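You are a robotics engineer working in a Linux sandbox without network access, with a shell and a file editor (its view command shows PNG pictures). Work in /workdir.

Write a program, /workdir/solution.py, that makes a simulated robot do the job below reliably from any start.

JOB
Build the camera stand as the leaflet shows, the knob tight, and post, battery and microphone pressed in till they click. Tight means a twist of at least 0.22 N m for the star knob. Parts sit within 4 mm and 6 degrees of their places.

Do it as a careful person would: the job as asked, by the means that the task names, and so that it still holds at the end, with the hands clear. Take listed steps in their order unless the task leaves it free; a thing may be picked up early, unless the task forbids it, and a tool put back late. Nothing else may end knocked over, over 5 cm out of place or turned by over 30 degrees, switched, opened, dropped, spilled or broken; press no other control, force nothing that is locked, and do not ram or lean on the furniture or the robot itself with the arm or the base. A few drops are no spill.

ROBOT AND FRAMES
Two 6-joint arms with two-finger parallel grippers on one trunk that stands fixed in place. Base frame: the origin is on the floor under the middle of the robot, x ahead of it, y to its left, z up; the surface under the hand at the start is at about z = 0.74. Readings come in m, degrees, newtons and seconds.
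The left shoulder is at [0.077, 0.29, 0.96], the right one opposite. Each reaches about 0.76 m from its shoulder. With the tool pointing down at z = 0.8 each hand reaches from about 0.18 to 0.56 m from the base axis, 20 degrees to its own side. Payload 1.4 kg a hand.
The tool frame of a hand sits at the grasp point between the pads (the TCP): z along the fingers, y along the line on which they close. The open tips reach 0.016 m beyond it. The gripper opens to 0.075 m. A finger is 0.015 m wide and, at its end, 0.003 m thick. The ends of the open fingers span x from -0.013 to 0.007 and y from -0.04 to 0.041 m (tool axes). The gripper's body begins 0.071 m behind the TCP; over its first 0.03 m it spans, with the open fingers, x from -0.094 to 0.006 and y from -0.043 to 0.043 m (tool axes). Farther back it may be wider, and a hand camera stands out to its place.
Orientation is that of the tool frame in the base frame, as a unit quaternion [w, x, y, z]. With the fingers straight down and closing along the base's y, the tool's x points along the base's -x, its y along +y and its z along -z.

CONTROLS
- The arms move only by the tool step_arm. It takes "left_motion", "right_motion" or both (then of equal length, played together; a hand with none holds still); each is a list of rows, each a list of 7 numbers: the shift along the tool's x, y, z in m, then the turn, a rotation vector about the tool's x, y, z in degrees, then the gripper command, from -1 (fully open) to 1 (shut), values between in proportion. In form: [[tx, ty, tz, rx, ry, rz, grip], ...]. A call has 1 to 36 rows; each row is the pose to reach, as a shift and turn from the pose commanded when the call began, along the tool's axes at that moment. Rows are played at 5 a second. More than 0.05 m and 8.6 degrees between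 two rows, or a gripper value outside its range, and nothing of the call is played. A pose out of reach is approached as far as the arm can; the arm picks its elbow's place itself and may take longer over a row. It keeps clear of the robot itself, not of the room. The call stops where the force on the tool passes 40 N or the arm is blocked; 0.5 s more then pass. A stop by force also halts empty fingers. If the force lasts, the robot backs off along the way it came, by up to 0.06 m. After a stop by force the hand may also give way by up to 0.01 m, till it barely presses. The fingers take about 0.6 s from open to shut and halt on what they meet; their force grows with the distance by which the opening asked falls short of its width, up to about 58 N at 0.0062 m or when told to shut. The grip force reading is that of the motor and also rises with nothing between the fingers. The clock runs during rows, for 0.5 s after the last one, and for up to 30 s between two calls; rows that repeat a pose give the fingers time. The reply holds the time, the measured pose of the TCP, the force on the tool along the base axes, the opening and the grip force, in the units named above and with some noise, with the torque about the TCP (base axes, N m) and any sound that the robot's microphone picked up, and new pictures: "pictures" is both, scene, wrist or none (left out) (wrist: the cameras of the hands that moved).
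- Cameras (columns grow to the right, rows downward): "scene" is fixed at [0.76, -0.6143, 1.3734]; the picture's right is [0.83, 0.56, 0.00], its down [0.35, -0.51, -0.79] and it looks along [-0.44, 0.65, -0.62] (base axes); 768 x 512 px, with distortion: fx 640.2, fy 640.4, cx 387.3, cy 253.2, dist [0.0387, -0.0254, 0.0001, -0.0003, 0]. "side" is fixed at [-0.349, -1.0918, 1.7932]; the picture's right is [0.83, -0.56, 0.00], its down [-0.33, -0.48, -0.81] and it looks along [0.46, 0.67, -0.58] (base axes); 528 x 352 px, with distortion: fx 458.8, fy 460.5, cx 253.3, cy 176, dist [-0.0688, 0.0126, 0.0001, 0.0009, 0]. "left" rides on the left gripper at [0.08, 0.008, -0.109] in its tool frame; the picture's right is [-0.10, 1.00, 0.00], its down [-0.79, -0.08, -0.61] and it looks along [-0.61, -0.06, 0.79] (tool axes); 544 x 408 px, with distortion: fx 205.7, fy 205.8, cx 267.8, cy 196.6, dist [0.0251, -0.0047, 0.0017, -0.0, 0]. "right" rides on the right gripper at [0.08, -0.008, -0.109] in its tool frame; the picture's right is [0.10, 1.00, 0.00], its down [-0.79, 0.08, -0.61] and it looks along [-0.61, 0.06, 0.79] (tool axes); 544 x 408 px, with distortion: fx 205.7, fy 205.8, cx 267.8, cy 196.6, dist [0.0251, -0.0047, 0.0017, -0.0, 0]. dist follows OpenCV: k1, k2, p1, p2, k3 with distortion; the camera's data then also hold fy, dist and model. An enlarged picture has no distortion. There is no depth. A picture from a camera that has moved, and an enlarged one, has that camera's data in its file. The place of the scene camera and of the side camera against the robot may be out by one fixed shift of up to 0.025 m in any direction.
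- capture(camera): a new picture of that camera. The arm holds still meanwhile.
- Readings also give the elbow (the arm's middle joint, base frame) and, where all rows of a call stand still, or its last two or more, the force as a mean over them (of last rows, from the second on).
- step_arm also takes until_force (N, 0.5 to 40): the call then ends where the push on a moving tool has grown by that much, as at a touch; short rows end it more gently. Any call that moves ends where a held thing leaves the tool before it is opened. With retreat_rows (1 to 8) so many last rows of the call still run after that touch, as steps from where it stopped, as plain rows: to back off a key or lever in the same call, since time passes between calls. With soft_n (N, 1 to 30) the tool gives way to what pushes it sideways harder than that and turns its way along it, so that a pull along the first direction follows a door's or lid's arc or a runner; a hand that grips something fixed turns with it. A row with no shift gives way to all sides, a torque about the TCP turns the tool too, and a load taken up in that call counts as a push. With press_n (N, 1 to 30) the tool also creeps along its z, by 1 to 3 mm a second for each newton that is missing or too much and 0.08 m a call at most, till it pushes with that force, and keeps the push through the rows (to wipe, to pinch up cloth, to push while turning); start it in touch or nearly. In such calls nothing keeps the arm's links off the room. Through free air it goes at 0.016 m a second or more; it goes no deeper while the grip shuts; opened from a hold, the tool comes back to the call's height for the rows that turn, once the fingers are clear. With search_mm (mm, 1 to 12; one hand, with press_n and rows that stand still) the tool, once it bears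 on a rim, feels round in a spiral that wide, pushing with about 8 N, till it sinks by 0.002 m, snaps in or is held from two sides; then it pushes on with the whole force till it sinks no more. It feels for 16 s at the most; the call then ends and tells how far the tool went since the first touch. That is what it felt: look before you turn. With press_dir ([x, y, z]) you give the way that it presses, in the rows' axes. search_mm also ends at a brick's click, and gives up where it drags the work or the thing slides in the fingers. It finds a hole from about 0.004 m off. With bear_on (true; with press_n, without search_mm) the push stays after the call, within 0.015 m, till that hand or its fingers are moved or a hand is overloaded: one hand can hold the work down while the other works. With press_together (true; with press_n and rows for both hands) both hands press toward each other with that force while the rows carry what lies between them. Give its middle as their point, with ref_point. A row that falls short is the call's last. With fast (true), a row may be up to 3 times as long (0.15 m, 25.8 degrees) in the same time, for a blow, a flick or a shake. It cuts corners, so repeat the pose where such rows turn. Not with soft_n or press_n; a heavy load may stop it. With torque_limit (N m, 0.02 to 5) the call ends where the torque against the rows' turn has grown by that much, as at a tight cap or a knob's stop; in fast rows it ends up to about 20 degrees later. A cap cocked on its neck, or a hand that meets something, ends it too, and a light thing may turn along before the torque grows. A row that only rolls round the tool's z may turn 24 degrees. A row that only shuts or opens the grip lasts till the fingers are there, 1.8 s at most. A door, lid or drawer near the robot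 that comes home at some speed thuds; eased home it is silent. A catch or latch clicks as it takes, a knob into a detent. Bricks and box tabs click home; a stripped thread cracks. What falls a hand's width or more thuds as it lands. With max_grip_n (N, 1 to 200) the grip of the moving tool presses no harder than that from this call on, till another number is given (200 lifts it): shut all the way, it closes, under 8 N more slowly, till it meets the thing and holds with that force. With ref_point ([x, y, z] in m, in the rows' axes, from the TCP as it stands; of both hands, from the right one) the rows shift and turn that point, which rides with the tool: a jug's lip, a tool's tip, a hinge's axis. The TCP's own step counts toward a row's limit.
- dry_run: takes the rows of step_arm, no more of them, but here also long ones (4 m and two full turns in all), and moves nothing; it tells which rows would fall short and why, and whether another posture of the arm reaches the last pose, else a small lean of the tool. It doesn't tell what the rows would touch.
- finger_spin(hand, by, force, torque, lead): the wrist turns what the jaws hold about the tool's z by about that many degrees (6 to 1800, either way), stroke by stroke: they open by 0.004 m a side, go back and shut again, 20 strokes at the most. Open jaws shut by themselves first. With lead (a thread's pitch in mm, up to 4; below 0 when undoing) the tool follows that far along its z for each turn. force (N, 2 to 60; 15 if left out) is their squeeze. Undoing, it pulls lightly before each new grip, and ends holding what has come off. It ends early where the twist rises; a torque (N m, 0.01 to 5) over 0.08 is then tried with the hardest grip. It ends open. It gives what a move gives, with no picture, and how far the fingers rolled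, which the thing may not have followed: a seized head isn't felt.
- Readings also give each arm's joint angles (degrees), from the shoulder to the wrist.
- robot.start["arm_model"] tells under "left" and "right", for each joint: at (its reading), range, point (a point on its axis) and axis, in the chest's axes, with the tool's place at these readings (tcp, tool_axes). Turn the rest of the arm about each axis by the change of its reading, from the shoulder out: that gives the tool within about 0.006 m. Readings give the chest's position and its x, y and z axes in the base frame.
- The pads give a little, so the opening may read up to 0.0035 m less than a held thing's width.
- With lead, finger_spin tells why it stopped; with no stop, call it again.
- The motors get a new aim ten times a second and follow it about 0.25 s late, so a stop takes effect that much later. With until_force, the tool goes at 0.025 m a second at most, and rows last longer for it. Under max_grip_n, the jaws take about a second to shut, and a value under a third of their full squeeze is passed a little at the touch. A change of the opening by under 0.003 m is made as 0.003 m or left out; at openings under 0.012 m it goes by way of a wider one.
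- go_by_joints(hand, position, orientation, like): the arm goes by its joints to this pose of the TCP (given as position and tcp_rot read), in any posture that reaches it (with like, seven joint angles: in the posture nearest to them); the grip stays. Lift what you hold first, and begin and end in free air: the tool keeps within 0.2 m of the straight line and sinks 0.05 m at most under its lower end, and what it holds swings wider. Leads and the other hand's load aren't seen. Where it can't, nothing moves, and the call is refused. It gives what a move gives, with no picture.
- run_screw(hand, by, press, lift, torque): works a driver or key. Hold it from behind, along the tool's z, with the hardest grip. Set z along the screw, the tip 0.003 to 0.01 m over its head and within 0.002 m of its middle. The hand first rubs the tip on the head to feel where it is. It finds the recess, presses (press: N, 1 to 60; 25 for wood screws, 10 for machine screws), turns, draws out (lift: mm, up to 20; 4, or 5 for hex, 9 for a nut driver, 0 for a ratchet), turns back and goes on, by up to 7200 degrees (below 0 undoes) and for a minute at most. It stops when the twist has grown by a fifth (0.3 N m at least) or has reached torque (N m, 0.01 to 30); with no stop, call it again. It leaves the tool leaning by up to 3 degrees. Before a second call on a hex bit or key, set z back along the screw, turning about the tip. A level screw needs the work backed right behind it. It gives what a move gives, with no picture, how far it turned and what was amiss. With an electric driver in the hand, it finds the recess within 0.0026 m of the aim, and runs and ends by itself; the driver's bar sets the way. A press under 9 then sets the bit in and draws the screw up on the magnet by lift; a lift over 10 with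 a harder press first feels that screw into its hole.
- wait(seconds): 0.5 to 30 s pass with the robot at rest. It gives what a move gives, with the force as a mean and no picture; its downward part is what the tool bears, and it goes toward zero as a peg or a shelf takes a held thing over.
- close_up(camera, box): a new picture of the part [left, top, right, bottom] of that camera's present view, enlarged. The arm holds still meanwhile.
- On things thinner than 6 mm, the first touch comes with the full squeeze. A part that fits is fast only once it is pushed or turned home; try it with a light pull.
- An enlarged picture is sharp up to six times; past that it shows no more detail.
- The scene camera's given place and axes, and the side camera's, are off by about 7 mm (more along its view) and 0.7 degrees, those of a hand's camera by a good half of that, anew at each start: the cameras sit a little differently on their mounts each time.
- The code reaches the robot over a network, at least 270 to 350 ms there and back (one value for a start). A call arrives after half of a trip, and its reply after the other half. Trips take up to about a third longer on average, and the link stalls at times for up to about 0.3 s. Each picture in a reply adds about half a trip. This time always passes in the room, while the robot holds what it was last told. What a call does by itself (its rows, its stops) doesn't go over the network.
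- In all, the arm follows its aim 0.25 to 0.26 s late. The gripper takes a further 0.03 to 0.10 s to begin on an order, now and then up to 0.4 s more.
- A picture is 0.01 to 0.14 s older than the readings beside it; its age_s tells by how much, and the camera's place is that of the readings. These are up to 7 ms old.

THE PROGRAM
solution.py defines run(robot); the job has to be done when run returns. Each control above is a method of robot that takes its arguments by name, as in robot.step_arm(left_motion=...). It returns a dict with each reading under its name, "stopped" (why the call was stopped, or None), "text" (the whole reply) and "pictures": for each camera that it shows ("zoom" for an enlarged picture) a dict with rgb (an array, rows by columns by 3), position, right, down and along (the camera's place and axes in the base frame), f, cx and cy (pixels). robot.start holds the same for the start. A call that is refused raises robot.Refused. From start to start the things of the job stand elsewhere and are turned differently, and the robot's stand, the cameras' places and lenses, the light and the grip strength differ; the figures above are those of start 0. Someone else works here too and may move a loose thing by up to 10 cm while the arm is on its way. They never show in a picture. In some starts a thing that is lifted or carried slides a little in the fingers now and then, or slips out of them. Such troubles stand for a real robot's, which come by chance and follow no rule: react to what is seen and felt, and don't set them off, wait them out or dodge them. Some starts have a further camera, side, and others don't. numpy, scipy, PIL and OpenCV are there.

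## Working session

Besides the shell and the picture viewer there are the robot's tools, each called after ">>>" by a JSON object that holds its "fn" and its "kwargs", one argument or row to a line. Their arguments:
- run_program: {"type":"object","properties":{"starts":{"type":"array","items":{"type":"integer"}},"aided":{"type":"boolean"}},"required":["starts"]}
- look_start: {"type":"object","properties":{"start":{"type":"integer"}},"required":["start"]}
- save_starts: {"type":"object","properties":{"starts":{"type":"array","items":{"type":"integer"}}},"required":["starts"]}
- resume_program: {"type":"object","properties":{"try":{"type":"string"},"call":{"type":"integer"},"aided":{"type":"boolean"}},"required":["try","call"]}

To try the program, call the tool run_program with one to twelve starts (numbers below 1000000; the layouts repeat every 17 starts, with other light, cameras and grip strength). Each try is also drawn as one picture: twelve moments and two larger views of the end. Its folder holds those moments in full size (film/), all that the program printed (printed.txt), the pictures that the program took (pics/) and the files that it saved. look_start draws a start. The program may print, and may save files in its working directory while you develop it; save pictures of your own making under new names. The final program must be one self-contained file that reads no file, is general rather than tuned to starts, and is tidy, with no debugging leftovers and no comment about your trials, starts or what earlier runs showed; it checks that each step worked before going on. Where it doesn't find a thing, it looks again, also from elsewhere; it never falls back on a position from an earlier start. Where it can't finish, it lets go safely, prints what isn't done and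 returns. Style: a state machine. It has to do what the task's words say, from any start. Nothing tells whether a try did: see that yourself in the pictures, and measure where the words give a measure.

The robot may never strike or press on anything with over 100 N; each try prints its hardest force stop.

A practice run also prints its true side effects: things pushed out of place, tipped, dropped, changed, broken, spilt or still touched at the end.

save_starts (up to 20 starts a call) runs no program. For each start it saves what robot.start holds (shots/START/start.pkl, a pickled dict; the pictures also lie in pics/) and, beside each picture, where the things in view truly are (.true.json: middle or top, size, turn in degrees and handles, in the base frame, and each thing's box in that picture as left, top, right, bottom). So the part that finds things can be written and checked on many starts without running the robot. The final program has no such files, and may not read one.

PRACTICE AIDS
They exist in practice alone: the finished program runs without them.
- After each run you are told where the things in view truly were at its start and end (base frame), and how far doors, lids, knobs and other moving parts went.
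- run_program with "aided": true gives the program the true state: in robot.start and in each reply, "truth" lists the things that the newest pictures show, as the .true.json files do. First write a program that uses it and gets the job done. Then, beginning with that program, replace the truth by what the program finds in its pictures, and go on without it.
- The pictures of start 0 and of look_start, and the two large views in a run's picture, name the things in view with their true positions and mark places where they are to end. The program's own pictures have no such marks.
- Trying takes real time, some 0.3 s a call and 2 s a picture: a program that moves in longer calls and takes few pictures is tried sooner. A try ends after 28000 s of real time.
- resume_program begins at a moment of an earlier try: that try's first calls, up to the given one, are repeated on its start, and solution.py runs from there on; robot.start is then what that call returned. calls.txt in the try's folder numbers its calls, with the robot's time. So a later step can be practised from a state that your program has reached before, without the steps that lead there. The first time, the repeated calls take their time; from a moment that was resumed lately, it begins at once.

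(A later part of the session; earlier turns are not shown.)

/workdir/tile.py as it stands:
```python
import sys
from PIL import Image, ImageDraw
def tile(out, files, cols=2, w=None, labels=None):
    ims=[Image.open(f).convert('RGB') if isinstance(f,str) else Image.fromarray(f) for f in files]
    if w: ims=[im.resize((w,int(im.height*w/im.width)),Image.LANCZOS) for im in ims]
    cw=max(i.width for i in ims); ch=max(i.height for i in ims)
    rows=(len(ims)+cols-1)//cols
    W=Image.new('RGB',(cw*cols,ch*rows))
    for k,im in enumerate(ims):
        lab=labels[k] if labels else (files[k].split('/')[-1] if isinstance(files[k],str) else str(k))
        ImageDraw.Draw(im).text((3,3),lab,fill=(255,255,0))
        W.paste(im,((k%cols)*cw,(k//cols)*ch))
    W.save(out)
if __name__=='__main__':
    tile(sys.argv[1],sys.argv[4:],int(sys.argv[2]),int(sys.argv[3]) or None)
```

```bash
cd /workdir; python3 tile.py view/v.png 4 420 runs/036_start129/ov/0{34,35,37,38,49,50,55,56}.jpg; grep -n -i -A22 '"post"' dev/src/c_parts.py | head -120
```

```text
182:    "post": Part(
183-        post_shape(), (-0.02, 0.03, -1.2, 0.4), 0.12, (X, Z), turns=4,
184-        host="plate", seat=(-75, 0, 12), tight=28, clear=28, play=(0.15, 0.3, 0.2, 0.7), clicks=True,
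185-        grips=[((0, 0, 125), Y, 16, 0), ((0, 0, 150), Y, 16, 0.3), ((0, 0, 80), Y, 24, 0.2)]),
186-    "lamp": Part(
187-        lamp_shape(), (-0.01, 0.02, -0.4, 1.0), 0.06, (Z, (-0.06, 0, -1)),
188:        host="post", seat=(0, 0, 100), tight=66, clear=80,
189-        grips=BAR_GRIPS + RING_GRIPS),
190-    "spacer": Part(
191-        spacer_shape(), (0.17, -0.85, -1.8, 0.3), 0.02, (Z, X), turns=4, flips=True,
192:        host="post", seat=(0, 0, 120), tight=46, clear=60,
193-        grips=[((0, 0, 14), Y, 28, 0), ((0, 0, 19), Y, 28, 0.15)]),
194-    "arm": Part(
195-        arm_shape(), (-0.25, 0.35, -2.5, -0.3), 0.05, (Z, (-0.02, 0, -1), (0.14, 1, 0), (0.14, -1, 0)),
196:        host="post", seat=(0, 0, 148), tight=18, clear=32,
197-        grips=BAR_GRIPS + TRAY_GRIPS),
198-    "knob": Part(
199-        knob_shape(), (0.82, -0.04, -2.0, 0.0), 0.02, (Z, (0, 1, 0.43), (0, 1, -0.12), -Z), turns=6,
200:        host="post", seat=(0, 0, 168), tight=12, clear=12, play=(0.3, 8, 0.7, 90),
201-        grips=[((0, 0, 20), Y, 38.5, 0), ((0, 0, 20), X, 40, 3), ((0, 0, 6), X, 23, 3)]),
202-    "camera": Part(
203-        camera_shape(), (-0.03, 0.07, -2.2, 0.1), 0.12, (Z, X, Y, -Z), turns=2,
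204-        host="arm", seat=(110.5, 0, -19), tight=15, clear=37, play=(0.7, 0.6, 0.7, 1.3),
205-        grips=[((0, 0, 55), Y, 46, 0), ((0, 0, 55), X, 56, 0.1)],
206-        mark=((0, -23, 47.5), (23, 0, 0), (0, 0, 21))),
207-    "battery": Part(
208-        battery_shape(), (-0.38, -0.16, -1.9, 0.0), 0.05, (Z, X, Y), turns=2, flips=True,
209-        host="camera", seat=(0, 0, 73), tight=7, clear=7, clicks=True,
210-        grips=[((0, 0, z), *across, (z - 13) / 15) for z in (13, 15.5, 18) for across in ((Y, 32), (X, 42))]
211-        + [((14, 0, 14.5), Y, 32, 0.9), ((0, 10, 14.5), X, 42, 0.9)],
212-        mark=((0, 0, 20), (17, 0, 0), (0, 12, 0))),
213-    "microphone": Part(
214-        microphone_shape(), (-0.02, 0.04, -3.0, -0.45), 0.03, ((1, 0, 0.075),), turns=24,
215-        host="plate", seat=(78, 50, 13.5), tight=18, clear=18, play=(0.3, 1, 1, 90), clicks=True,
216-        grips=[((0, 0, 40), Y, 16, 0), ((0, 0, 48), Y, 16, 0.1), ((0, 0, 78), Y, 25, 0.6)],
217-        accent=([(0, 0, 4), (0, 0, 8), (0, 0, 12), (0, 0, 15)], (0.22, -0.57, -1.9, 0.6))),
218-}
219-TABLE_TINT = (0.0, 0.0, -0.75, 1.5)
220:STEPS = ["post", "lamp", "spacer", "arm", "knob", "camera", "battery", "microphone"]
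221-POST_IN_BLOCK, PLATE_TOP = shift(0, 32.5 * MM, 8 * MM), 12 * MM
222-
223-
224-# ------------------------------------------------------- the robot's own shape
225-
226-FULL_OPENING = 0.075
227-# A finger's sections: z, back and front x, thickness at the back and at the front.
228-FINGER = [(15, -6, 7, 2.5, 2.7), (0, -17.3, 7, 3, 5.5), (-12, -25, 7, 3, 7.6), (-48, -56, 7.2, 4, 22.5),
229-          (-69, -94, 7.2, 6, 27)]
230-
231-
232-def add_finger(s, sign, gap):
233-    def at(x, y, z):
234-        return x, sign * (y + gap), z
235-    s.edge(at(7, 0.3, 13.6), at(7, 1.9, 13.6), X, Z - 0.9 * X, count=8)
236-    s.edge(at(6.7, 3, 14), at(6.8, 7.6, -12.1), X, sign * Y - X, count=25)
237-    s.edge(at(6.8, 7.6, -12.1), at(7.2, 23.3, -50.5), X, sign * Y - X, count=30)
238-    back = [at(-6.7, 0, 12), at(-17.3, 0, 0), at(-30, 0, -20), at(-44, 0, -40)]
239-    for a, b in zip(back, back[1:]):
240-        s.edge(a, b, -sign * Y, -X, count=12)
241-    for pair in zip(FINGER, FINGER[1:]):
242-        s.solid([at(x, y, z) for z, x0, x1, y0, y1 in pair for x, y in ((x1, 0), (x1, y1), (x0, 0), (x0, y0))])
```

View /workdir/view/v.png

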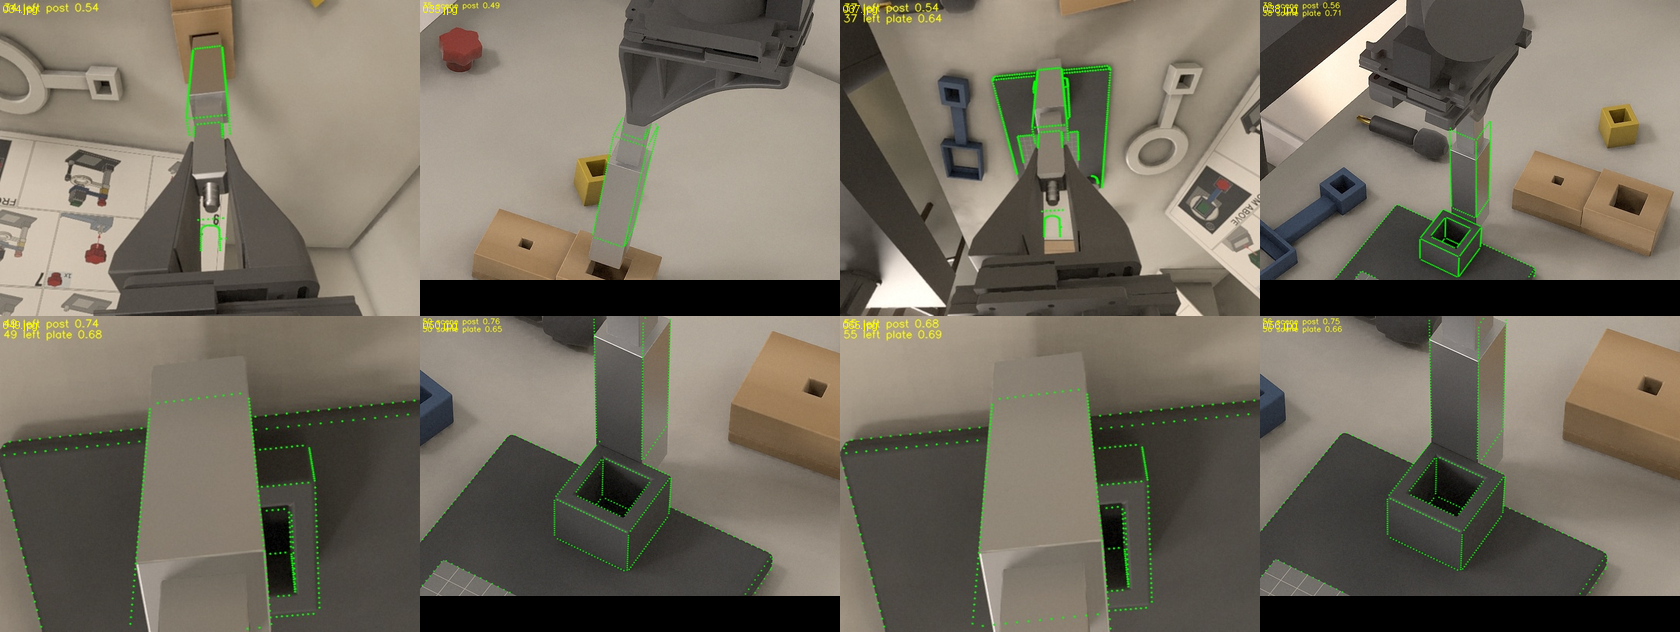

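```bash
cd /workdir; cat dev/src/f_sight.py
```

```text
# ------------------------------------------------------------------- sight

SIDE_MOUNTS = {side: pose(Rotation.from_matrix([[0.097 * s, -0.7871, -0.6091], [0.9953, 0.0767 * s, 0.0594 * s],
                                                [0, -0.612, 0.7909]]).as_matrix(), (0.08, -0.008 * s, -0.109))
               for side, s in SIDE.items()}
ON_TABLE = spread(300, 300, 0.3, 0.1, 0.1, 30)
FADING = {"scene": spread(0.08, 0.08, 0.16, 0, 0, 0), "side": spread(2, 2, 4, 0, 0, 0)}
FAIR_SCORE, SURE_SCORE, NEARBY = 0.46, 0.62, 0.16
MARK_CONTRAST, SURE_MARK = 0.47, 1.0
WORK_AREA = np.array([(x, y, TABLE) for x in np.arange(0.2, 0.8, 0.06) for y in np.arange(-0.42, 0.5, 0.06)])


def along_link(a, b):
    z = unit(b - a)
    x = unit(np.cross(z, (0.1, 1, 0.01)))
    return pose(np.array([x, np.cross(z, x), z]).T, a)


class Sight:
    """Keeps the belief true to the pictures: follows the parts that are known and seeks the others."""

    def __init__(self, robot, belief, openings):
        self.robot, self.belief, self.openings = robot, belief, openings
        self.lenses, self.whites, self.frames = {}, {}, {}
        self.marks = {name: 0.0 for name, part in PARTS.items() if part.mark is not None}
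        for camera, picture in robot.start["pictures"].items():
            view = self.lenses[camera] = View(picture)
            if camera in SIDE:
                self.frames[camera] = camera + " eye"
                belief.put(camera + " eye", camera, SIDE_MOUNTS[camera], spread(3.5, 3.5, 6, 0.4, 0.4, 0.4))
            else:
                self.frames[camera] = camera
                belief.put(camera, None, view.stated_pose, spread(14, 14, 18, 0.6, 0.6, 0.6))

    def known(self):
        return [name for name in PARTS if name in self.belief]

    def snap(self, camera, points=None, border=0.02):
        """A new picture: the whole view, or enlarged round these points. None if they are out of view."""
        if points is None:
            return self.develop(camera, self.robot.capture(camera=camera)["pictures"][camera], True)
        lens = self.lenses[camera]
        placed = apply(inv(self.belief.where(self.frames[camera])), points)
        placed = placed[(placed[:, 2] > 0.03) & lens.inside(lens.project(placed), -20)]
        if not len(placed):
            return None
        pixels, margin = lens.project(placed), lens.f * border / np.median(placed[:, 2])
        low, high = pixels.min(0) - margin, pixels.max(0) + margin
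        half = lens.size / 2 * np.clip(((high - low) / lens.size).max(), 1 / 6, 0.95)
        middle = np.clip((low + high) / 2, half, lens.size - half)
        box = [int(round(v)) for v in np.r_[middle - half, middle + half]]
        return self.develop(camera, self.robot.close_up(camera=camera, box=box)["pictures"]["zoom"], False)

    def develop(self, camera, picture, whole):
        view = View(picture)
        view.camera, view.frame = camera, self.frames[camera]
        if camera in FADING:
            self.belief.loosen(camera, FADING[camera])
        if whole or camera not in self.whites:
            points = apply(inv(self.belief.where(view.frame)), WORK_AREA[np.abs(WORK_AREA[:, 0] - 0.44) < 0.2])
            seen = Match(view, None, self.blockers(view.frame)).unblocked(points)
            colours = view.at(view.colours, view.project(points[seen]))
            if len(colours) > 15:
                colours = colours[np.argsort(colours.sum(1))]
                self.whites[camera] = np.median(colours[len(colours) // 2:len(colours) * 9 // 10], 0)
        view.white = self.whites.get(camera, np.percentile(view.colours[::8, ::8], 75, (0, 1)))
        return view

    def blockers(self, frame, but=None):
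        """Whatever may stand before a thing: its shape, the camera's pose in it, and a margin."""
        belief, things = self.belief, []
        for side in SIDE:
            tool, mounting = belief.where(side), belief.mounting(side)
            things += [(FINGERS[s], tool @ shift(y=s * self.openings[side] / 2), 1.5 * MM) for s in (-1, 1)]
            things.append((HAND, tool, 4 * MM))
            if frame != side + " eye":
                joints = apply(mounting, chain(side, belief.joints[side])[1])
                stalk = apply(tool, [(-0.015, 0, -0.113), (0.09, 0, -0.115)])
                things += [(shape, along_link(a, b), 0.0) for shape, a, b in (
                    (LINK, joints[1], joints[2]), (LINK, joints[2], joints[3]), (WRIST, joints[3], joints[4]),
                    (STALK, *stalk))]
        things += [(PARTS[name].shape, belief.where(name), 0.8 * MM) for name in self.known() if name != but]
        eye = belief.where(frame)
        return [(shape, inv(T) @ eye, margin) for shape, T, margin in things]

    def matcher(self, view, name):
        part = PARTS[name]
        return Match(view, part.shape, self.blockers(view.frame, name), part.tint, part.accent)

    def take_in(self, view, name, fit):
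        sighting = view.frame, name, fit.pose, fit.covariance(), fit.covariance() @ fit.pull
        self.belief.observe(*sighting)
        if fit.score > SURE_SCORE:
            self.belief.sightings.append(sighting)

    def calibrate(self, view):
        """Places a hand's camera on its hand by the open fingers."""
        expected, covariance = self.belief.doubt(view.frame, view.camera)
        fit = Match(view, OPEN_FINGERS).locate(expected, covariance)
        trace("fingers", view.camera, fit and round(fit.score, 2))  #dev
        if fit is None or fit.score < 0.5:
            return False
        fit.information = np.linalg.inv(np.linalg.inv(fit.information) + spread(0.25, 0.15, 0.3, 0.4, 0.4, 0.4))
        fit.pull = np.zeros(6)
        self.take_in(view, view.camera, fit)
        return True

    def slack(self, name):
        """What may have shifted unseen, and how: a held part between the pads, or the foot of a pile on the table."""
        root = self.belief.root(name)
        if root in SIDE:
            A = adjoint(self.belief.between(name, root)[0])
            return name, A @ spread(4, 0.1, 4, 0.3, 6, 0.3) @ A.T
        T = self.belief.where(root)
        return root, about(T, apply(T, PARTS[root].shape.centre), spread(5, 5, 0.05, 0.05, 0.05, 4))

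    def follow(self, view, name, widen=1.0):
        """Looks for a part where it is believed to be, and failing that, within its slack.

        True if it is there, False if it should be in sight but is not, None if the picture cannot tell.
        """
        match = self.matcher(view, name)
        expected, covariance = self.belief.doubt(view.frame, name)
        match.samples(expected)
        if match.in_sight < 28:
            return None
        well_seen = match.in_sight > (0.25 if self.belief.parent[name] == view.camera else 0.5) * match.possible
        covariance = 2 * covariance + spread(*SETTLED)
        fit = match.locate(expected, covariance)
        good = self.credible(match, fit, 0.42)
        if widen and not (good and fit.score > 0.52 and fit.surprise < 3.2):
            loose, slack = self.slack(name)
            A = widen * adjoint(self.belief.between(name, loose)[0])
            wide = match.locate(expected, covariance + A @ slack @ A.T)
            if (self.credible(match, wide, 0.5) and wide.share_seen > 0.25
                    and (not good or fit.surprise > 3.2 or wide.score > fit.score + 0.12)):
                trace("  shifted", name, loose)  #dev
                self.belief.reconsider(loose, widen ** 2 * slack)
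                fit, good = wide, True
        trace_fit(self, view, name, match, fit, expected, good, None)  #dev
        if not good:
            return False if well_seen else None
        self.belief.loosen(name, spread(*SETTLED))
        self.take_in(view, name, fit)
        return True

    def misses(self, view, name):
        """Whether a part should be in plain sight in a picture, and does not show there."""
        match = self.matcher(view, name)
        expected, covariance = self.belief.doubt(view.frame, name)
        match.samples(expected)
        return (match.in_sight > 0.6 * match.possible
                and not self.credible(match, match.locate(expected, 2 * covariance + spread(*SETTLED)), 0.35))

    @staticmethod
    def credible(match, fit, least):
        return (fit is not None and fit.count >= 25 and fit.score > least + 4 / fit.count and fit.surprise < 5
                and (match.tint_share(fit.pose) > 0.35 or match.shows_accent(fit.pose)))

    def read_mark(self, camera, name):
        """Tells the marked face of a part from the plain one opposite, and turns the belief round if need be."""
        part = PARTS[name]
        view = self.in_sight(camera, name) > 0.3 and self.snap(camera, self.corners(name))
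        if not (view and self.follow(view, name)):
            return
        reverse = part.flip if len(part.likenesses) > len(part.turns) else part.turns[1]
        middle, width, height = part.mark
        face = middle + list(product(np.linspace(-1, 1, 15), np.linspace(-1, 1, 9))) @ np.array([width, height])
        match, T = self.matcher(view, name), self.belief.between(view.frame, name)[0]
        for sign, S in ((1, T), (-1, T @ reverse)):
            points = apply(S, face)
            facing = -unit(points.mean(0)) @ S[:3, :3] @ unit(np.cross(width, height))
            pixels = view.project(points[match.unblocked(points)])
            if facing > 0.25 and len(pixels) > 0.6 * len(face) and np.ptp(pixels, axis=0).min() > 14:
                low, high = np.percentile(view.at(view.colours, pixels).mean(1), (8, 92))
                self.marks[name] += sign * facing * np.clip((high - low - MARK_CONTRAST) / 0.25, -1, 1)
                trace("mark", name, sign, round(high - low, 2), round(self.marks[name], 2), camera, round(facing, 2))  #dev
        if self.marks[name] < 0:
            self.belief.relabel(name, reverse)
            self.marks[name] *= -1

    def corners(self, name):
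        return apply(self.belief.where(name), PARTS[name].shape.corners)

    def in_sight(self, camera, name):
        """The share of a part's edges that a camera can see now."""
        frame = self.frames[camera]
        match = Match(self.lenses[camera], PARTS[name].shape, self.blockers(frame, name))
        match.samples(self.belief.between(frame, name)[0])
        return match.in_sight / match.possible

    def look(self, camera, names, points=None, border=0.02, widen=1.0):
        """Takes an enlarged picture of some points (or of the first part) and follows the parts in it."""
        if self.in_sight(camera, names[0]) < 0.12:
            return dict.fromkeys(names)
        view = self.snap(camera, self.corners(names[0]) if points is None else points, border)
        return {name: view and self.follow(view, name, widen) for name in names if name in self.belief}

    def confirm(self, name, cameras, enough=1, **options):
        """Looks at a part with one camera after another, till enough of them have seen it; answers as follow does."""
        results = []
        for camera in cameras:
            if camera in self.frames and results.count(True) < enough:
                results.append(self.look(camera, [name], **options)[name])
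        return True if True in results else False if False in results else None

    def overview(self, camera):
        """A whole picture, with the largest known parts followed in it."""
        view = self.snap(camera)
        for name in ("plate", "block"):
            if name in self.belief:
                self.follow(view, name)
        return view

    def seek(self, view, name, fallen=False, near=None, strict=False):
        """Seeks a part in a whole picture, and makes sure of it in an enlarged one and with other cameras.

        It lies as it was laid out, or (fallen) in any pose, and perhaps on the plate or leaning on something.
        """
        part, belief, guesses = PARTS[name], self.belief, []
        for floor in [0.0] + [PLATE_TOP] * (fallen and name in STEPS and "plate" in belief):
            guesses += self.guesses(view, name, fallen, near, floor)
        guesses += [T @ pose(rz(np.pi)) for T in guesses if name not in STEPS]
        tries, best = self.ranked(view, name, guesses, fallen), None
        for fit, T in tries[:2 + (len(tries) > 2 and tries[2][0] is not None)]:
            if best is None or (fit and best[1].score < SURE_SCORE):
                close = self.snap(view.camera, apply(T, part.shape.corners), 0.035)
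                fit, T = self.ranked(close, name, [T], fallen)[0] if close else (None, T)
                if fit and fallen:
                    fit, T = self.ranked(close, name, [T] + part.tumbled(T), fallen)[0]
                if fit and fit.score > (best[1].score if best else FAIR_SCORE):
                    best = close, fit, T
        if best is None:
            return False
        before, verdicts, score = belief.snapshot(), [], best[1].score
        self.adopt(name, *best, fallen)
        for camera in self.frames:
            if camera != view.camera and True not in verdicts:
                verdicts.append(self.look(camera, [name], border=0.03, widen=0)[name])
        trace("verdicts", name, round(score, 2), verdicts, "up", belief.where(name)[2, :3])  #dev
        score += 0.2 - 0.08 * verdicts.count(False) if True in verdicts else -0.15 * verdicts.count(False)
        if score < (SURE_SCORE if strict else FAIR_SCORE):
            belief.restore(before)
        return name in belief

    def ranked(self, view, name, guesses, fallen):
        """For each guess its fit (None if that is not credible) and its bettered resting pose; the best first."""
        eye, fits = self.belief.where(view.frame), [self.judge(view, name, T, fallen) for T in guesses]
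        tries = [(fit, PARTS[name].laid(T, eye @ fit.pose) if fit else T) for fit, T in zip(fits, guesses)]
        return sorted(tries, key=lambda t: -t[0].score if t[0] else 0)

    def guesses(self, view, name, fallen, near, floor):
        """The likeliest resting poses of a part in a picture, on the table or on the plate's top; the best first."""
        part, eye = PARTS[name], self.belief.where(view.frame)
        flat, results = Overhead(view, eye, self.blockers(view.frame, name), floor), []
        allowed = np.ones(flat.open.shape, bool) if near is None else np.linalg.norm(flat.GRID - near, axis=2) < NEARBY
        if floor:
            allowed &= (np.abs(apply(inv(self.belief.where("plate")), flat.GRID)[..., :2]) < (0.11, 0.08)).all(2)
        for rest in part.rests if fallen else part.rests[:1]:
            merits, yaws = flat.merits(part, rest)
            merits[~allowed] = 0
            for _ in range(4):
                v, u = np.unravel_index(merits.argmax(), merits.shape)
                results.append((merits[v, u], pose(rz(yaws[v, u]), flat.GRID[v, u] + floor * Z) @ rest))
                cv2.circle(merits, (int(u), int(v)), 7, 0, -1)
        results.sort(key=lambda r: -r[0])
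        trace("guesses", view.camera, name, floor, [(round(float(m), 2), (T[:2, 3] * 1e3).round().tolist()) for m, T in results[:4]])  #dev
        results = [T for merit, T in results if merit > max(0.6 * results[0][0], 0.1)]
        if fallen and near is not None and name in self.belief.lost:
            T = part.dropped(self.belief.where(name), TABLE + floor)
            if np.any(allowed & (np.linalg.norm(flat.GRID - near, axis=2) < flat.CELL)):
                results.insert(0, T)
        return [T for T in results if self.free(name, T, 0.3 if fallen else 0.1)][:4 + fallen]

    def free(self, name, T, overlap):
        """Whether a part could be there without more than this share of it running through another."""
        points = apply(T, PARTS[name].shape.inner)
        return all((PARTS[thing].shape.distance(apply(inv(self.belief.where(thing)), points)) < -MM).mean() < overlap
                   for thing in self.known() if thing != name and self.belief.root(thing) != name)

    def judge(self, view, name, T, fallen):
        """Fits a part round a guessed resting pose; gives the fit if it is credible."""
        match, eye = self.matcher(view, name), self.belief.where(view.frame)
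        leeway = spread(7, 7, 4, 7, 7, 10) if fallen else spread(4, 4, 0.3, 0.3, 0.3, 6)
        covariance = (about(T, apply(T, PARTS[name].shape.centre), leeway)
                      + adjoint(inv(T)) @ self.belief.doubt(view.frame, None)[1] @ adjoint(inv(T)).T)
        fit = match.locate(inv(eye) @ T, covariance)
        good = (self.credible(match, fit, 0.4) and fit.share_seen > 0.45
                and (match.accent is None or match.shows_accent(fit.pose)))
        trace_fit(self, view, name, match, fit, inv(eye) @ T, good, "judge")  #dev
        return fit if good else None

    def adopt(self, name, view, fit, T, fallen):
        """Takes a part as resting about as T says, and seen as the fit says."""
        covariance = ON_TABLE + fallen * spread(0, 0, 4, 7, 7, 0)
        self.belief.put(name, None, T, about(T, apply(T, PARTS[name].shape.centre), covariance))
        self.take_in(view, name, fit)
        if name in self.marks:
            self.marks[name] = 0.0
```

```bash
cd /workdir; cat dev/src/d_view.py; sed -n 1,60p dev/src/c_parts.py
```

```text
# ---------------------------------------------------------------- pictures

def gradients_of(image, blur, valid=None):
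    """The colour gradients of an image, and the strength that grain alone gives."""
    smooth = cv2.GaussianBlur(image, (0, 0), blur)
    gx, gy = (cv2.Sobel(smooth, cv2.CV_32F, *d, scale=0.125) for d in ((1, 0), (0, 1)))
    strength = np.sqrt((gx[::2, ::2] ** 2 + gy[::2, ::2] ** 2).sum(2))
    if valid is not None and valid[::2, ::2].any():
        strength = strength[valid[::2, ::2]]
    return gx, gy, max(float(np.percentile(strength, 35)), 0.025)


def edges_of(gx, gy, grain):
    """For eight directions, how much each pixel looks like an edge across that direction."""
    xx, yy, xy = (np.einsum("ijk,ijk->ij", a, b) for a, b in ((gx, gx), (gy, gy), (gx, gy)))
    energy = xx + yy + np.float32(1e-9)
    strength = energy / (energy + np.float32((3 * grain + 0.06) ** 2))
    maps = []
    for a in np.arange(8, dtype=np.float32) * np.float32(np.pi / 8):
        share = (xx * np.cos(a) ** 2 + yy * np.sin(a) ** 2 + xy * np.sin(2 * a)) / energy
        maps.append(cv2.GaussianBlur(strength * (np.square(share * share) - np.float32(0.2)), (0, 0), 0.7))
    return np.array(maps)


def direction_bins(normals):
    return np.round(np.arctan2(normals[:, 1], normals[:, 0]) / (np.pi / 8)).astype(int) % 8


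class View:
    """One picture without distortion, with its colour gradients at several scales."""

    def __init__(self, picture):
        rgb = np.asarray(picture["rgb"], np.uint8)
        self.f = float(picture["f"])
        self.centre = np.array([picture["cx"], picture["cy"]], float)
        if "dist" in picture and np.any(picture["dist"]):
            lens = np.array([[self.f, 0, self.centre[0]], [0, picture.get("fy", self.f), self.centre[1]], [0, 0, 1]])
            ideal = np.array([[self.f, 0, self.centre[0]], [0, self.f, self.centre[1]], [0, 0, 1]])
            maps = cv2.initUndistortRectifyMap(lens, np.array(picture["dist"], float), None, ideal,
                                               rgb.shape[1::-1], cv2.CV_32FC1)
            rgb = cv2.remap(rgb, *maps, cv2.INTER_CUBIC, borderMode=cv2.BORDER_REPLICATE)
        self.rgb = rgb  #dev
        self.size = np.array(rgb.shape[1::-1])
        u, _, v = np.linalg.svd(np.array([picture["right"], picture["down"], picture["along"]], float).T)
        self.stated_pose = pose(u @ v, picture["position"])
        self.images = [np.sqrt(rgb.astype(np.float32) + 4)]
        self.gradients, self.edge_maps, self.tint_maps = {}, {}, {}
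        self.colours = np.log(cv2.GaussianBlur(rgb.astype(np.float32), (0, 0), 1.0) + 8)
        self.white = None

    def project(self, points):
        return self.centre + self.f * points[..., :2] / np.maximum(points[..., 2:], 1e-3)

    def ray(self, pixel):
        return np.r_[(np.asarray(pixel, float) - self.centre) / self.f, 1.0]

    def inside(self, pixels, border=3):
        return ((pixels > border) & (pixels < self.size - 1 - border)).all(-1)

    def at(self, image, pixels):
        u, v = np.clip(np.round(pixels).astype(int), 0, self.size - 1).T
        return image[v, u]

    def tint_map(self, tint):
        """How well each pixel's colour, taken against the table's, agrees with a tint."""
        if tint not in self.tint_maps:
            red, green, blue = np.moveaxis(self.colours - self.white, 2, 0)
            bright = (red + green + blue) / 3
            off = np.hypot(red - green - tint[0], blue - green - tint[1]) / (0.1 + 0.4 * np.hypot(*tint[:2]))
            within = np.clip(np.minimum(bright - tint[2], tint[3] - bright) / 0.2 + 0.5, 0, 1)
            self.tint_maps[tint] = (within / (1 + off ** 6)).astype(np.float32)
        return self.tint_maps[tint]

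    def image(self, level):
        """The picture at half the size per level."""
        while len(self.images) <= level:
            self.images.append(cv2.pyrDown(self.images[-1]))
        return self.images[level]

    def gradient(self, level):
        if level not in self.gradients:
            self.gradients[level] = gradients_of(self.image(level), 0.9 if level == 0 else 0.5)
        return self.gradients[level]

    def edge_map(self, level):
        if level not in self.edge_maps:
            self.edge_maps[level] = edges_of(*self.gradient(level))
        return self.edge_maps[level]

    def edges_near(self, pixels, normals, level, reach):
        """For each pixel the likeliest edge along its normal: its offset in pixels and how clear it is."""
        gx, gy, grain = self.gradient(level)
        steps = np.arange(-reach - 1, reach + 1.1, 0.5)
        tangents = normals[:, ::-1] * [-1, 1]
        line = pixels[:, None] / 2 ** level + steps[:, None] * normals[:, None]
        sx = sy = 0
        for slide in (-1.5, 0, 1.5):
            at = (line + slide * tangents[:, None]).astype(np.float32)
            sx = sx + cv2.remap(gx, at, None, cv2.INTER_LINEAR) / 3
            sy = sy + cv2.remap(gy, at, None, cv2.INTER_LINEAR) / 3
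        across = np.linalg.norm(sx * normals[:, None, :1] + sy * normals[:, None, 1:], axis=2)
        straight = across ** 2 / ((sx * sx + sy * sy).sum(2) + 1e-9)
        before, here, after = across[:, :-2], across[:, 1:-1], across[:, 2:]
        merit = ((here >= before) & (here > after)) * np.sqrt(here) * straight[:, 1:-1] ** 2
        merit = merit * np.exp(-0.5 * (steps[1:-1] / (0.6 * reach)) ** 2)
        rows, best = np.arange(len(pixels)), merit.argmax(1)
        a, b, c = before[rows, best], here[rows, best], after[rows, best]
        offset = steps[1:-1][best] + 0.25 * (a - c) / np.minimum(a - 2 * b + c, -1e-9)
        clear = (merit[rows, best] > 0) * b * b / (b * b + (2 * grain + 0.03) ** 2) * straight[rows, best + 1] ** 2
        return np.clip(offset, -reach - 1, reach + 1) * 2 ** level, clear


class Match:
    """Fits a shape's edges to a picture. Poses are those of the shape in the camera's frame."""

    def __init__(self, view, shape, blockers=(), tint=None, accent=None):
        self.view, self.shape, self.blockers, self.tint, self.accent = view, shape, blockers, tint, accent
        self.padded, self.possible, self.in_sight = {}, 1, 0

    def unblocked(self, points):
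        """Which of the points, given in the camera's frame, are in the picture with no other thing before them."""
        seen = self.view.inside(self.view.project(points)) & (points[:, 2] > 0.02)
        for shape, back, margin in self.blockers:
            if seen.any():
                seen[seen] = ~shape.hides(back[:3, 3], apply(back, points[seen]), margin)
        return seen

    def tint_share(self, T):
        """How much of the shape's picture has the thing's colour."""
        points = apply(T, self.shape.inner)
        pixels = self.view.project(points[self.unblocked(points)])
        return float(self.view.at(self.view.tint_map(self.tint), pixels).mean()) if len(pixels) > 3 else 1.0

    def shows_accent(self, T):
        if self.accent is None:
            return False
        spots, tint = self.accent
        points = apply(T, spots)
        pixels = self.view.project(points[self.unblocked(points)])
        near = cv2.dilate(self.view.tint_map(tint), np.ones((3, 3)))
        return len(pixels) > 1 and self.view.at(near, pixels).mean() > 0.4

    def samples(self, T, most=500):
        """The edge points in sight, their pixels and normals, and which are outlines."""
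        points, along, is_outline, seen = self.shape.contour(inv(T)[:3, 3])
        self.possible = max(int(seen.sum()), 1)
        placed = apply(T, points)
        pixels = self.view.project(placed)
        seen[seen] = self.unblocked(placed[seen])
        self.in_sight = int(seen.sum())
        keep = np.flatnonzero(seen)
        if len(keep) > most:
            keep = keep[np.linspace(0, len(keep) - 1, most).astype(int)]
        ahead = self.view.project(placed[keep] + 1e-4 * along[keep] @ T[:3, :3].T)
        normals = unit(ahead - pixels[keep])[:, ::-1] * [1, -1]
        return points[keep], pixels[keep], normals, is_outline[keep]

    def slopes(self, T, points, normals):
        """Pixels along each normal per unit of the shape's twist."""
        placed = apply(T, points)
        depth = placed[:, 2:]
        g = self.view.f / depth * np.c_[normals, -(normals * placed[:, :2] / depth).sum(1)] @ T[:3, :3]
        return np.c_[g, np.cross(points, g)]

    def level_for(self, T, pixel_size):
        """The coarsest level at which a pixel covers no more than pixel_size on the shape."""
        per_metre = self.view.f / max(apply(T, self.shape.middle)[2], 0.05)
        return int(np.clip(np.floor(np.log2(pixel_size * per_metre)), 0, 4))

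    def slide(self, T, level, reach):
        """The best shift of the shape across the picture, within reach pixels: its merit and the pose."""
        points, pixels, normals, is_outline = self.samples(T, 160)
        if len(points) < 12:
            return -1.0, T
        r = int(np.ceil(reach / 2 ** level))
        if (level, r) not in self.padded:
            tinted = self.tint and np.pad(self.view.tint_map(self.tint)[::2 ** level, ::2 ** level], r + 1)
            edges = np.pad(self.view.edge_map(level), ((0, 0), (r + 1,) * 2, (r + 1,) * 2))
            self.padded = {(level, r): (edges, tinted)}
        padded, tinted = self.padded[level, r]
        cells = np.round(pixels / 2 ** level).astype(int) + 1
        total = np.zeros((2 * r + 1, 2 * r + 1), np.float32)
        for (u, v), b, twice in zip(cells, direction_bins(normals), is_outline):
            total += padded[b, v:v + 2 * r + 1, u:u + 2 * r + 1] * np.float32(1 + twice)
        grid = np.arange(-r, r + 1) / max(r, 1)
        total = total / (len(points) + is_outline.sum() + 10) - 0.04 * (grid[:, None] ** 2 + grid ** 2)
        if self.tint:
            inner = self.view.project(apply(T, self.shape.inner[::len(self.shape.inner) // 24 + 1]))
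            cells = np.round(inner[self.view.inside(inner, 2 ** level)] / 2 ** level).astype(int) + 1
            for u, v in cells:
                total += 0.25 / len(cells) * tinted[v:v + 2 * r + 1, u:u + 2 * r + 1]
        v, u = np.unravel_index(total.argmax(), total.shape)
        middle = apply(T, points.mean(0))
        seen_at = self.view.project(middle) + np.array([u - r, v - r]) * 2 ** level
        return float(total[v, u]), shift(*(self.view.ray(seen_at) * middle[2] - middle)) @ T

    def refine(self, T, expected, covariance, coarsest, finest):
        """Draws the pose T onto the edges, held toward the expected pose by its covariance.

        A seventh unknown lets the outline swell or shrink a little, as blur and bevels make it do.
        """
        stiffness = np.linalg.inv(covariance)
        information = pull = None
        for level in [*range(coarsest, finest - 1, -1), finest]:
            for reach in (3, 2):
                points, pixels, normals, is_outline = self.samples(T)
                if len(points) < 12:
                    return None
                offset, clear = self.view.edges_near(pixels, normals, level, reach)
                per_mm = self.view.f * MM / apply(T, points)[:, 2]
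                swelling = is_outline * np.hypot(0.25 * 2 ** level, 0.07 * per_mm)
                J = np.c_[self.slopes(T, points, normals), swelling]
                scatter = np.hypot(0.45 * 2 ** level, per_mm * np.where(is_outline, 0.08, 0.22))
                weight = clear / scatter ** 2 * min(0.4, 16 / max(clear.sum(), 1))
                drift, step = untwist(inv(expected) @ T), np.zeros(7)
                for width in (4, 3, 2, 2):
                    w = weight / (1 + ((offset - J @ step) / (width * scatter)) ** 2) ** 2
                    H, g = J.T @ (w[:, None] * J), J.T @ (w * offset)
                    coupling = H[6, :6] / (H[6, 6] + 1)
                    information, pull = H[:6, :6] - np.outer(H[6, :6], coupling), g[:6] - coupling * g[6]
                    step[:6] = np.linalg.solve(information + stiffness, pull - stiffness @ drift)
                    step[6] = g[6] / (H[6, 6] + 1) - coupling @ step[:6]
                T = T @ twist(step[:6])
        hits = clear * np.exp(-0.5 * ((offset - J @ step) / (1.5 * scatter)) ** 2)
        share = 1.0 + is_outline
        drift = untwist(inv(expected) @ T)
        return Fit(T, information, pull - information @ step[:6], float((hits * share).sum() / share.sum()),
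                   self.in_sight / self.possible, float(np.sqrt(drift @ stiffness @ drift)), self.in_sight)

    def locate(self, expected, covariance):
        """The best fit within what the covariance allows."""
        middle = self.shape.middle
        placed = apply(expected, middle)
        if placed[2] < 0.03:
            return None
        across = np.vstack([self.slopes(expected, middle[None], n[None]) for n in np.eye(2)])
        doubt = across @ covariance @ across.T
        reach = min(3 * np.sqrt(np.linalg.eigvalsh(doubt)[-1]), 0.3 * self.view.size[0])
        level = self.level_for(expected, np.clip(self.shape.radius / 14, 1.4 * MM, 2.6 * MM))
        finest = self.level_for(expected, 0.3 * MM)
        rest = covariance - covariance @ across.T @ np.linalg.solve(doubt, across @ covariance)
        pixel = 2 ** level * placed[2] / self.view.f
        starts = [expected @ twist(d) for d in self.variations(expected, rest, pixel)]
        if len(starts) > 1 or reach > 1.5 * 2 ** level:
            ranked = sorted((self.slide(T, level, reach) for T in starts), key=lambda r: -r[0])
            starts = []
            for merit, T in ranked:
                if merit > 0.7 * ranked[0][0] and len(starts) < 3 and all(
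                        np.abs(self.view.project(apply(T, self.shape.corners))
                               - self.view.project(apply(S, self.shape.corners))).max() > 3 * 2 ** level
                        for S in starts):
                    starts.append(T)
        fits = [self.refine(T, expected, covariance, level, finest) for T in starts]
        return max((f for f in fits if f), key=lambda f: f.score - 0.003 * f.surprise ** 2, default=None)

    def variations(self, T, covariance, pixel):
        """Twists that cover the covariance in steps which deform the shape's picture by some three pixels."""
        corners = self.shape.corners[::3]
        J = np.vstack([self.slopes(T, corners, np.tile(n, (len(corners), 1))) for n in np.eye(2)])
        J *= apply(T, self.shape.middle)[2] / self.view.f / pixel / np.sqrt(len(corners))
        values, vectors = np.linalg.eigh(covariance)
        root = vectors * np.sqrt(np.maximum(values, 0))
        _, effects, ways = np.linalg.svd(J @ root, full_matrices=False)
        grid = np.zeros((1, 6))
        for k, effect in enumerate(effects[:4]):
            count = int(min(effect + 0.3, 5))
            steps = np.arange(-count, count + 1) * max(2.5 / max(effect, 1e-9), 0.5)
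            grid = (grid[:, None] + steps[:, None] * ways[k]).reshape(-1, 6)
        return grid[np.argsort((grid ** 2).sum(1))[:45]] @ root.T


class Fit:
    """A fitted pose, with the information and the remaining pull of the edges on its twist."""

    def __init__(self, T, information, pull, score, share_seen, surprise, count):
        self.pose, self.information, self.pull = T, information, pull
        self.score, self.share_seen, self.surprise, self.count = score, share_seen, surprise, count

    def covariance(self):
        return np.linalg.inv(self.information + np.linalg.inv(spread(200, 200, 200, 100, 100, 100)))


class Overhead:
    """A picture laid flat on level planes over the table, where a resting part looks the same everywhere."""

    CELL, RIM = 3 * MM, 48
    GRID = np.stack(np.meshgrid(np.arange(0.12, 0.84, CELL), np.arange(-0.5, 0.54, CELL), [TABLE]), -1)[:, :, 0]

    def __init__(self, view, eye, blockers, floor=0.0):
        self.view, self.eye, self.floor, self.layers = view, eye, floor, {}
        coarse = apply(inv(eye), self.GRID[::3, ::3] + (floor + 12 * MM) * Z)
        blockers = [(shape, back, margin + 4 * MM) for shape, back, margin in blockers]
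        seen = Match(view, None, blockers).unblocked(coarse.reshape(-1, 3)).reshape(coarse.shape[:2])
        self.open = np.kron(seen, np.ones((3, 3), np.float32))[:self.GRID.shape[0], :self.GRID.shape[1]]
        depth = np.median(coarse[seen][:, 2]) if seen.any() else 1.0
        self.level = int(np.clip(np.round(np.log2(0.8 * self.CELL * view.f / depth)), 0, 4))

    def layer(self, height, tint=None):
        """The edge maps on the plane at this height over the floor, or the map of a tint."""
        key = round((self.floor + height) / (4 * MM)), tint
        if key not in self.layers:
            pixels = self.view.project(apply(inv(self.eye), self.GRID + key[0] * 4 * MM * Z))
            valid = self.view.inside(pixels)
            pixels = pixels.clip(-9, 9999).astype(np.float32)
            if tint:
                maps = cv2.remap(self.view.tint_map(tint), pixels, None, cv2.INTER_LINEAR)[None]
            else:
                flat = cv2.remap(self.view.image(self.level), pixels / 2 ** self.level, None, cv2.INTER_LINEAR,
                                 borderMode=cv2.BORDER_REPLICATE)
                maps = edges_of(*gradients_of(flat, 0.5, valid))
            self.layers[key] = np.pad(maps * (valid * self.open), ((0, 0), (self.RIM,) * 2, (self.RIM,) * 2))
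        return self.layers[key]

    def merits(self, part, rest):
        """For each cell, how well the part in this resting pose fits there at its best yaw, and that yaw."""
        shape, (rows, columns) = part.shape, self.open.shape
        points, along, _, seen = shape.contour(apply(inv(rest), 2 * Z))
        points, along = apply(rest, points[seen]), along[seen] @ rest[:3, :3].T
        upper = np.flatnonzero(points[:, 2] > 4 * MM)
        upper = upper[np.linspace(0, len(upper) - 1, min(len(upper), 56)).astype(int)]
        points, normals = points[upper], np.cross(along[upper], Z)
        inner = apply(rest, shape.inner[np.linspace(0, len(shape.inner) - 1, 17).astype(int)])
        tinted, in_sight = self.layer(np.median(inner[:, 2]), part.tint)[0], np.pad(self.open, self.RIM)
        around = np.vstack([points + 11 * MM * normals, points - 11 * MM * normals]) * [1, 1, 0]
        around = around[~shape.hides(apply(inv(rest), 2 * Z), apply(inv(rest), around), 8 * MM)]
        around = around[np.linspace(0, len(around) - 1, 20).astype(int)]
        if self.floor:
            bare = np.ones_like(in_sight) - (np.hypot(*part.tint[:2]) > 0.2) * tinted
        else:
            bare = self.layer(np.median(inner[:, 2]), TABLE_TINT)[0] * (1 - part.stands_out * tinted)
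            bare += 0.6 * (1 - in_sight)
        if part.accent:
            spots = apply(rest, part.accent[0])
            accent = cv2.dilate(self.layer(spots[0, 2], part.accent[1])[0], np.ones((3, 3)))

        def gather(maps, places):
            total = np.zeros((rows, columns), np.float32)
            for image, (u, v) in zip(maps, np.round(places[:, :2] / self.CELL).astype(int) + self.RIM):
                total += image[v:v + rows, u:u + columns]
            return total / len(places)

        period = part.period(rest)
        best, yaws = np.full((rows, columns), -1, np.float32), np.zeros((rows, columns))
        for yaw in np.linspace(0, period, int(period * max(shape.radius / (7 * MM), 5)), endpoint=False):
            R = rz(yaw).T
            edges = gather([self.layer(z)[b] for z, b in zip(points[:, 2], direction_bins(normals @ R))], points @ R)
            share = np.maximum(gather([in_sight] * len(inner), inner @ R), 0.7)
            merit = (edges + 0.08) * (0.25 + gather([tinted] * len(inner), inner @ R) / share) / share
            merit *= np.minimum(gather([bare] * len(around), around @ R) + 0.15, 1) ** 2
            if part.accent:
                merit *= 0.3 + gather([accent] * len(spots), spots @ R)
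            yaws[merit > best] = yaw
            best = np.maximum(best, merit)
        return best, yaws


# --------------------------------------------------- the parts, measured in mm

def plate_shape():
    s = Shape(3)
    s.box(0, 0, 200, 140, 0, 12, 3.0)
    grid = rectangle(23, -12, 85.3, 85.3)
    for k in range(4):
        s.edge((*grid[k], 12.2), (*grid[k - 1], 12.2), Z, Z)
    s.step = 1.5
    s.frame(-75, 0, (38, 38), (24.8, 24.8), 12, 40, 0.5)
    s.rod(78, 50, 11, 12, 31.5)
    s.circle(78, 50, 3.2, 31.5, (-1, 0), (0, 1))
    return s.done()


def block_shape():
    s = Shape(3)
    s.frame(0, 32.5, (52, 65), (28, 28), 0, 34, ends=(1,))
    s.box(0, -32.5, 52, 65, 0, 28, ends=(1,))
    s.outline(rectangle(0, 0, 52, 130), 0, 1, 1.0, ends=(0,))
    s.outline(rectangle(0, -32.5, 8.8, 8.8)[::-1], 27, 28, 0.3, ends=(1,))
    return s.done()


def post_shape():
    s = Shape()
    s.box(0, 0, 24, 24, 0, 100)
    s.box(0, 0, 16, 16, 100, 166)
    s.step = 1
    s.turned(0, 0, [(3.8, 166), (3.8, 177.5), (2, 180)], (0, 2))
    return s.done()


def spacer_shape():
    s = Shape(1.5)
    s.frame(0, 0, (28, 28), (16.7, 16.7), 0, 28)
    return s.done()


def hub_and_bar(end):
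    s = Shape(1.5)
    s.frame(0, 0, (30, 30), (16.7, 16.7), 0, 20)
    s.step = 2
    for y in (-1, 1):
        for z, normal in ((0, -Z), (11.6, Z)):
            s.edge((16, 8 * y, z), (end - 1, 8 * y, z), y * Y, normal, 1.0)
    s.block((15, end), (-8, 8), (0, 11.6))
    return s


def lamp_shape():
    s = hub_and_bar(65)
    for radius, out in ((45, 1), (27, -1)):
        s.circle(110, 0, radius - 0.4 * out, 11, (out, 0), (0, 1))
        s.circle(110, 0, radius - 0.4 * out, 0.4, (out, 0), (0, -1))
    for k in range(12):
        s.solid([(110 + r * np.cos(a), r * np.sin(a), z)
                 for a in (k * np.pi / 6, (k + 1) * np.pi / 6) for r in (28.2, 44.6) for z in (0, 11)])
```

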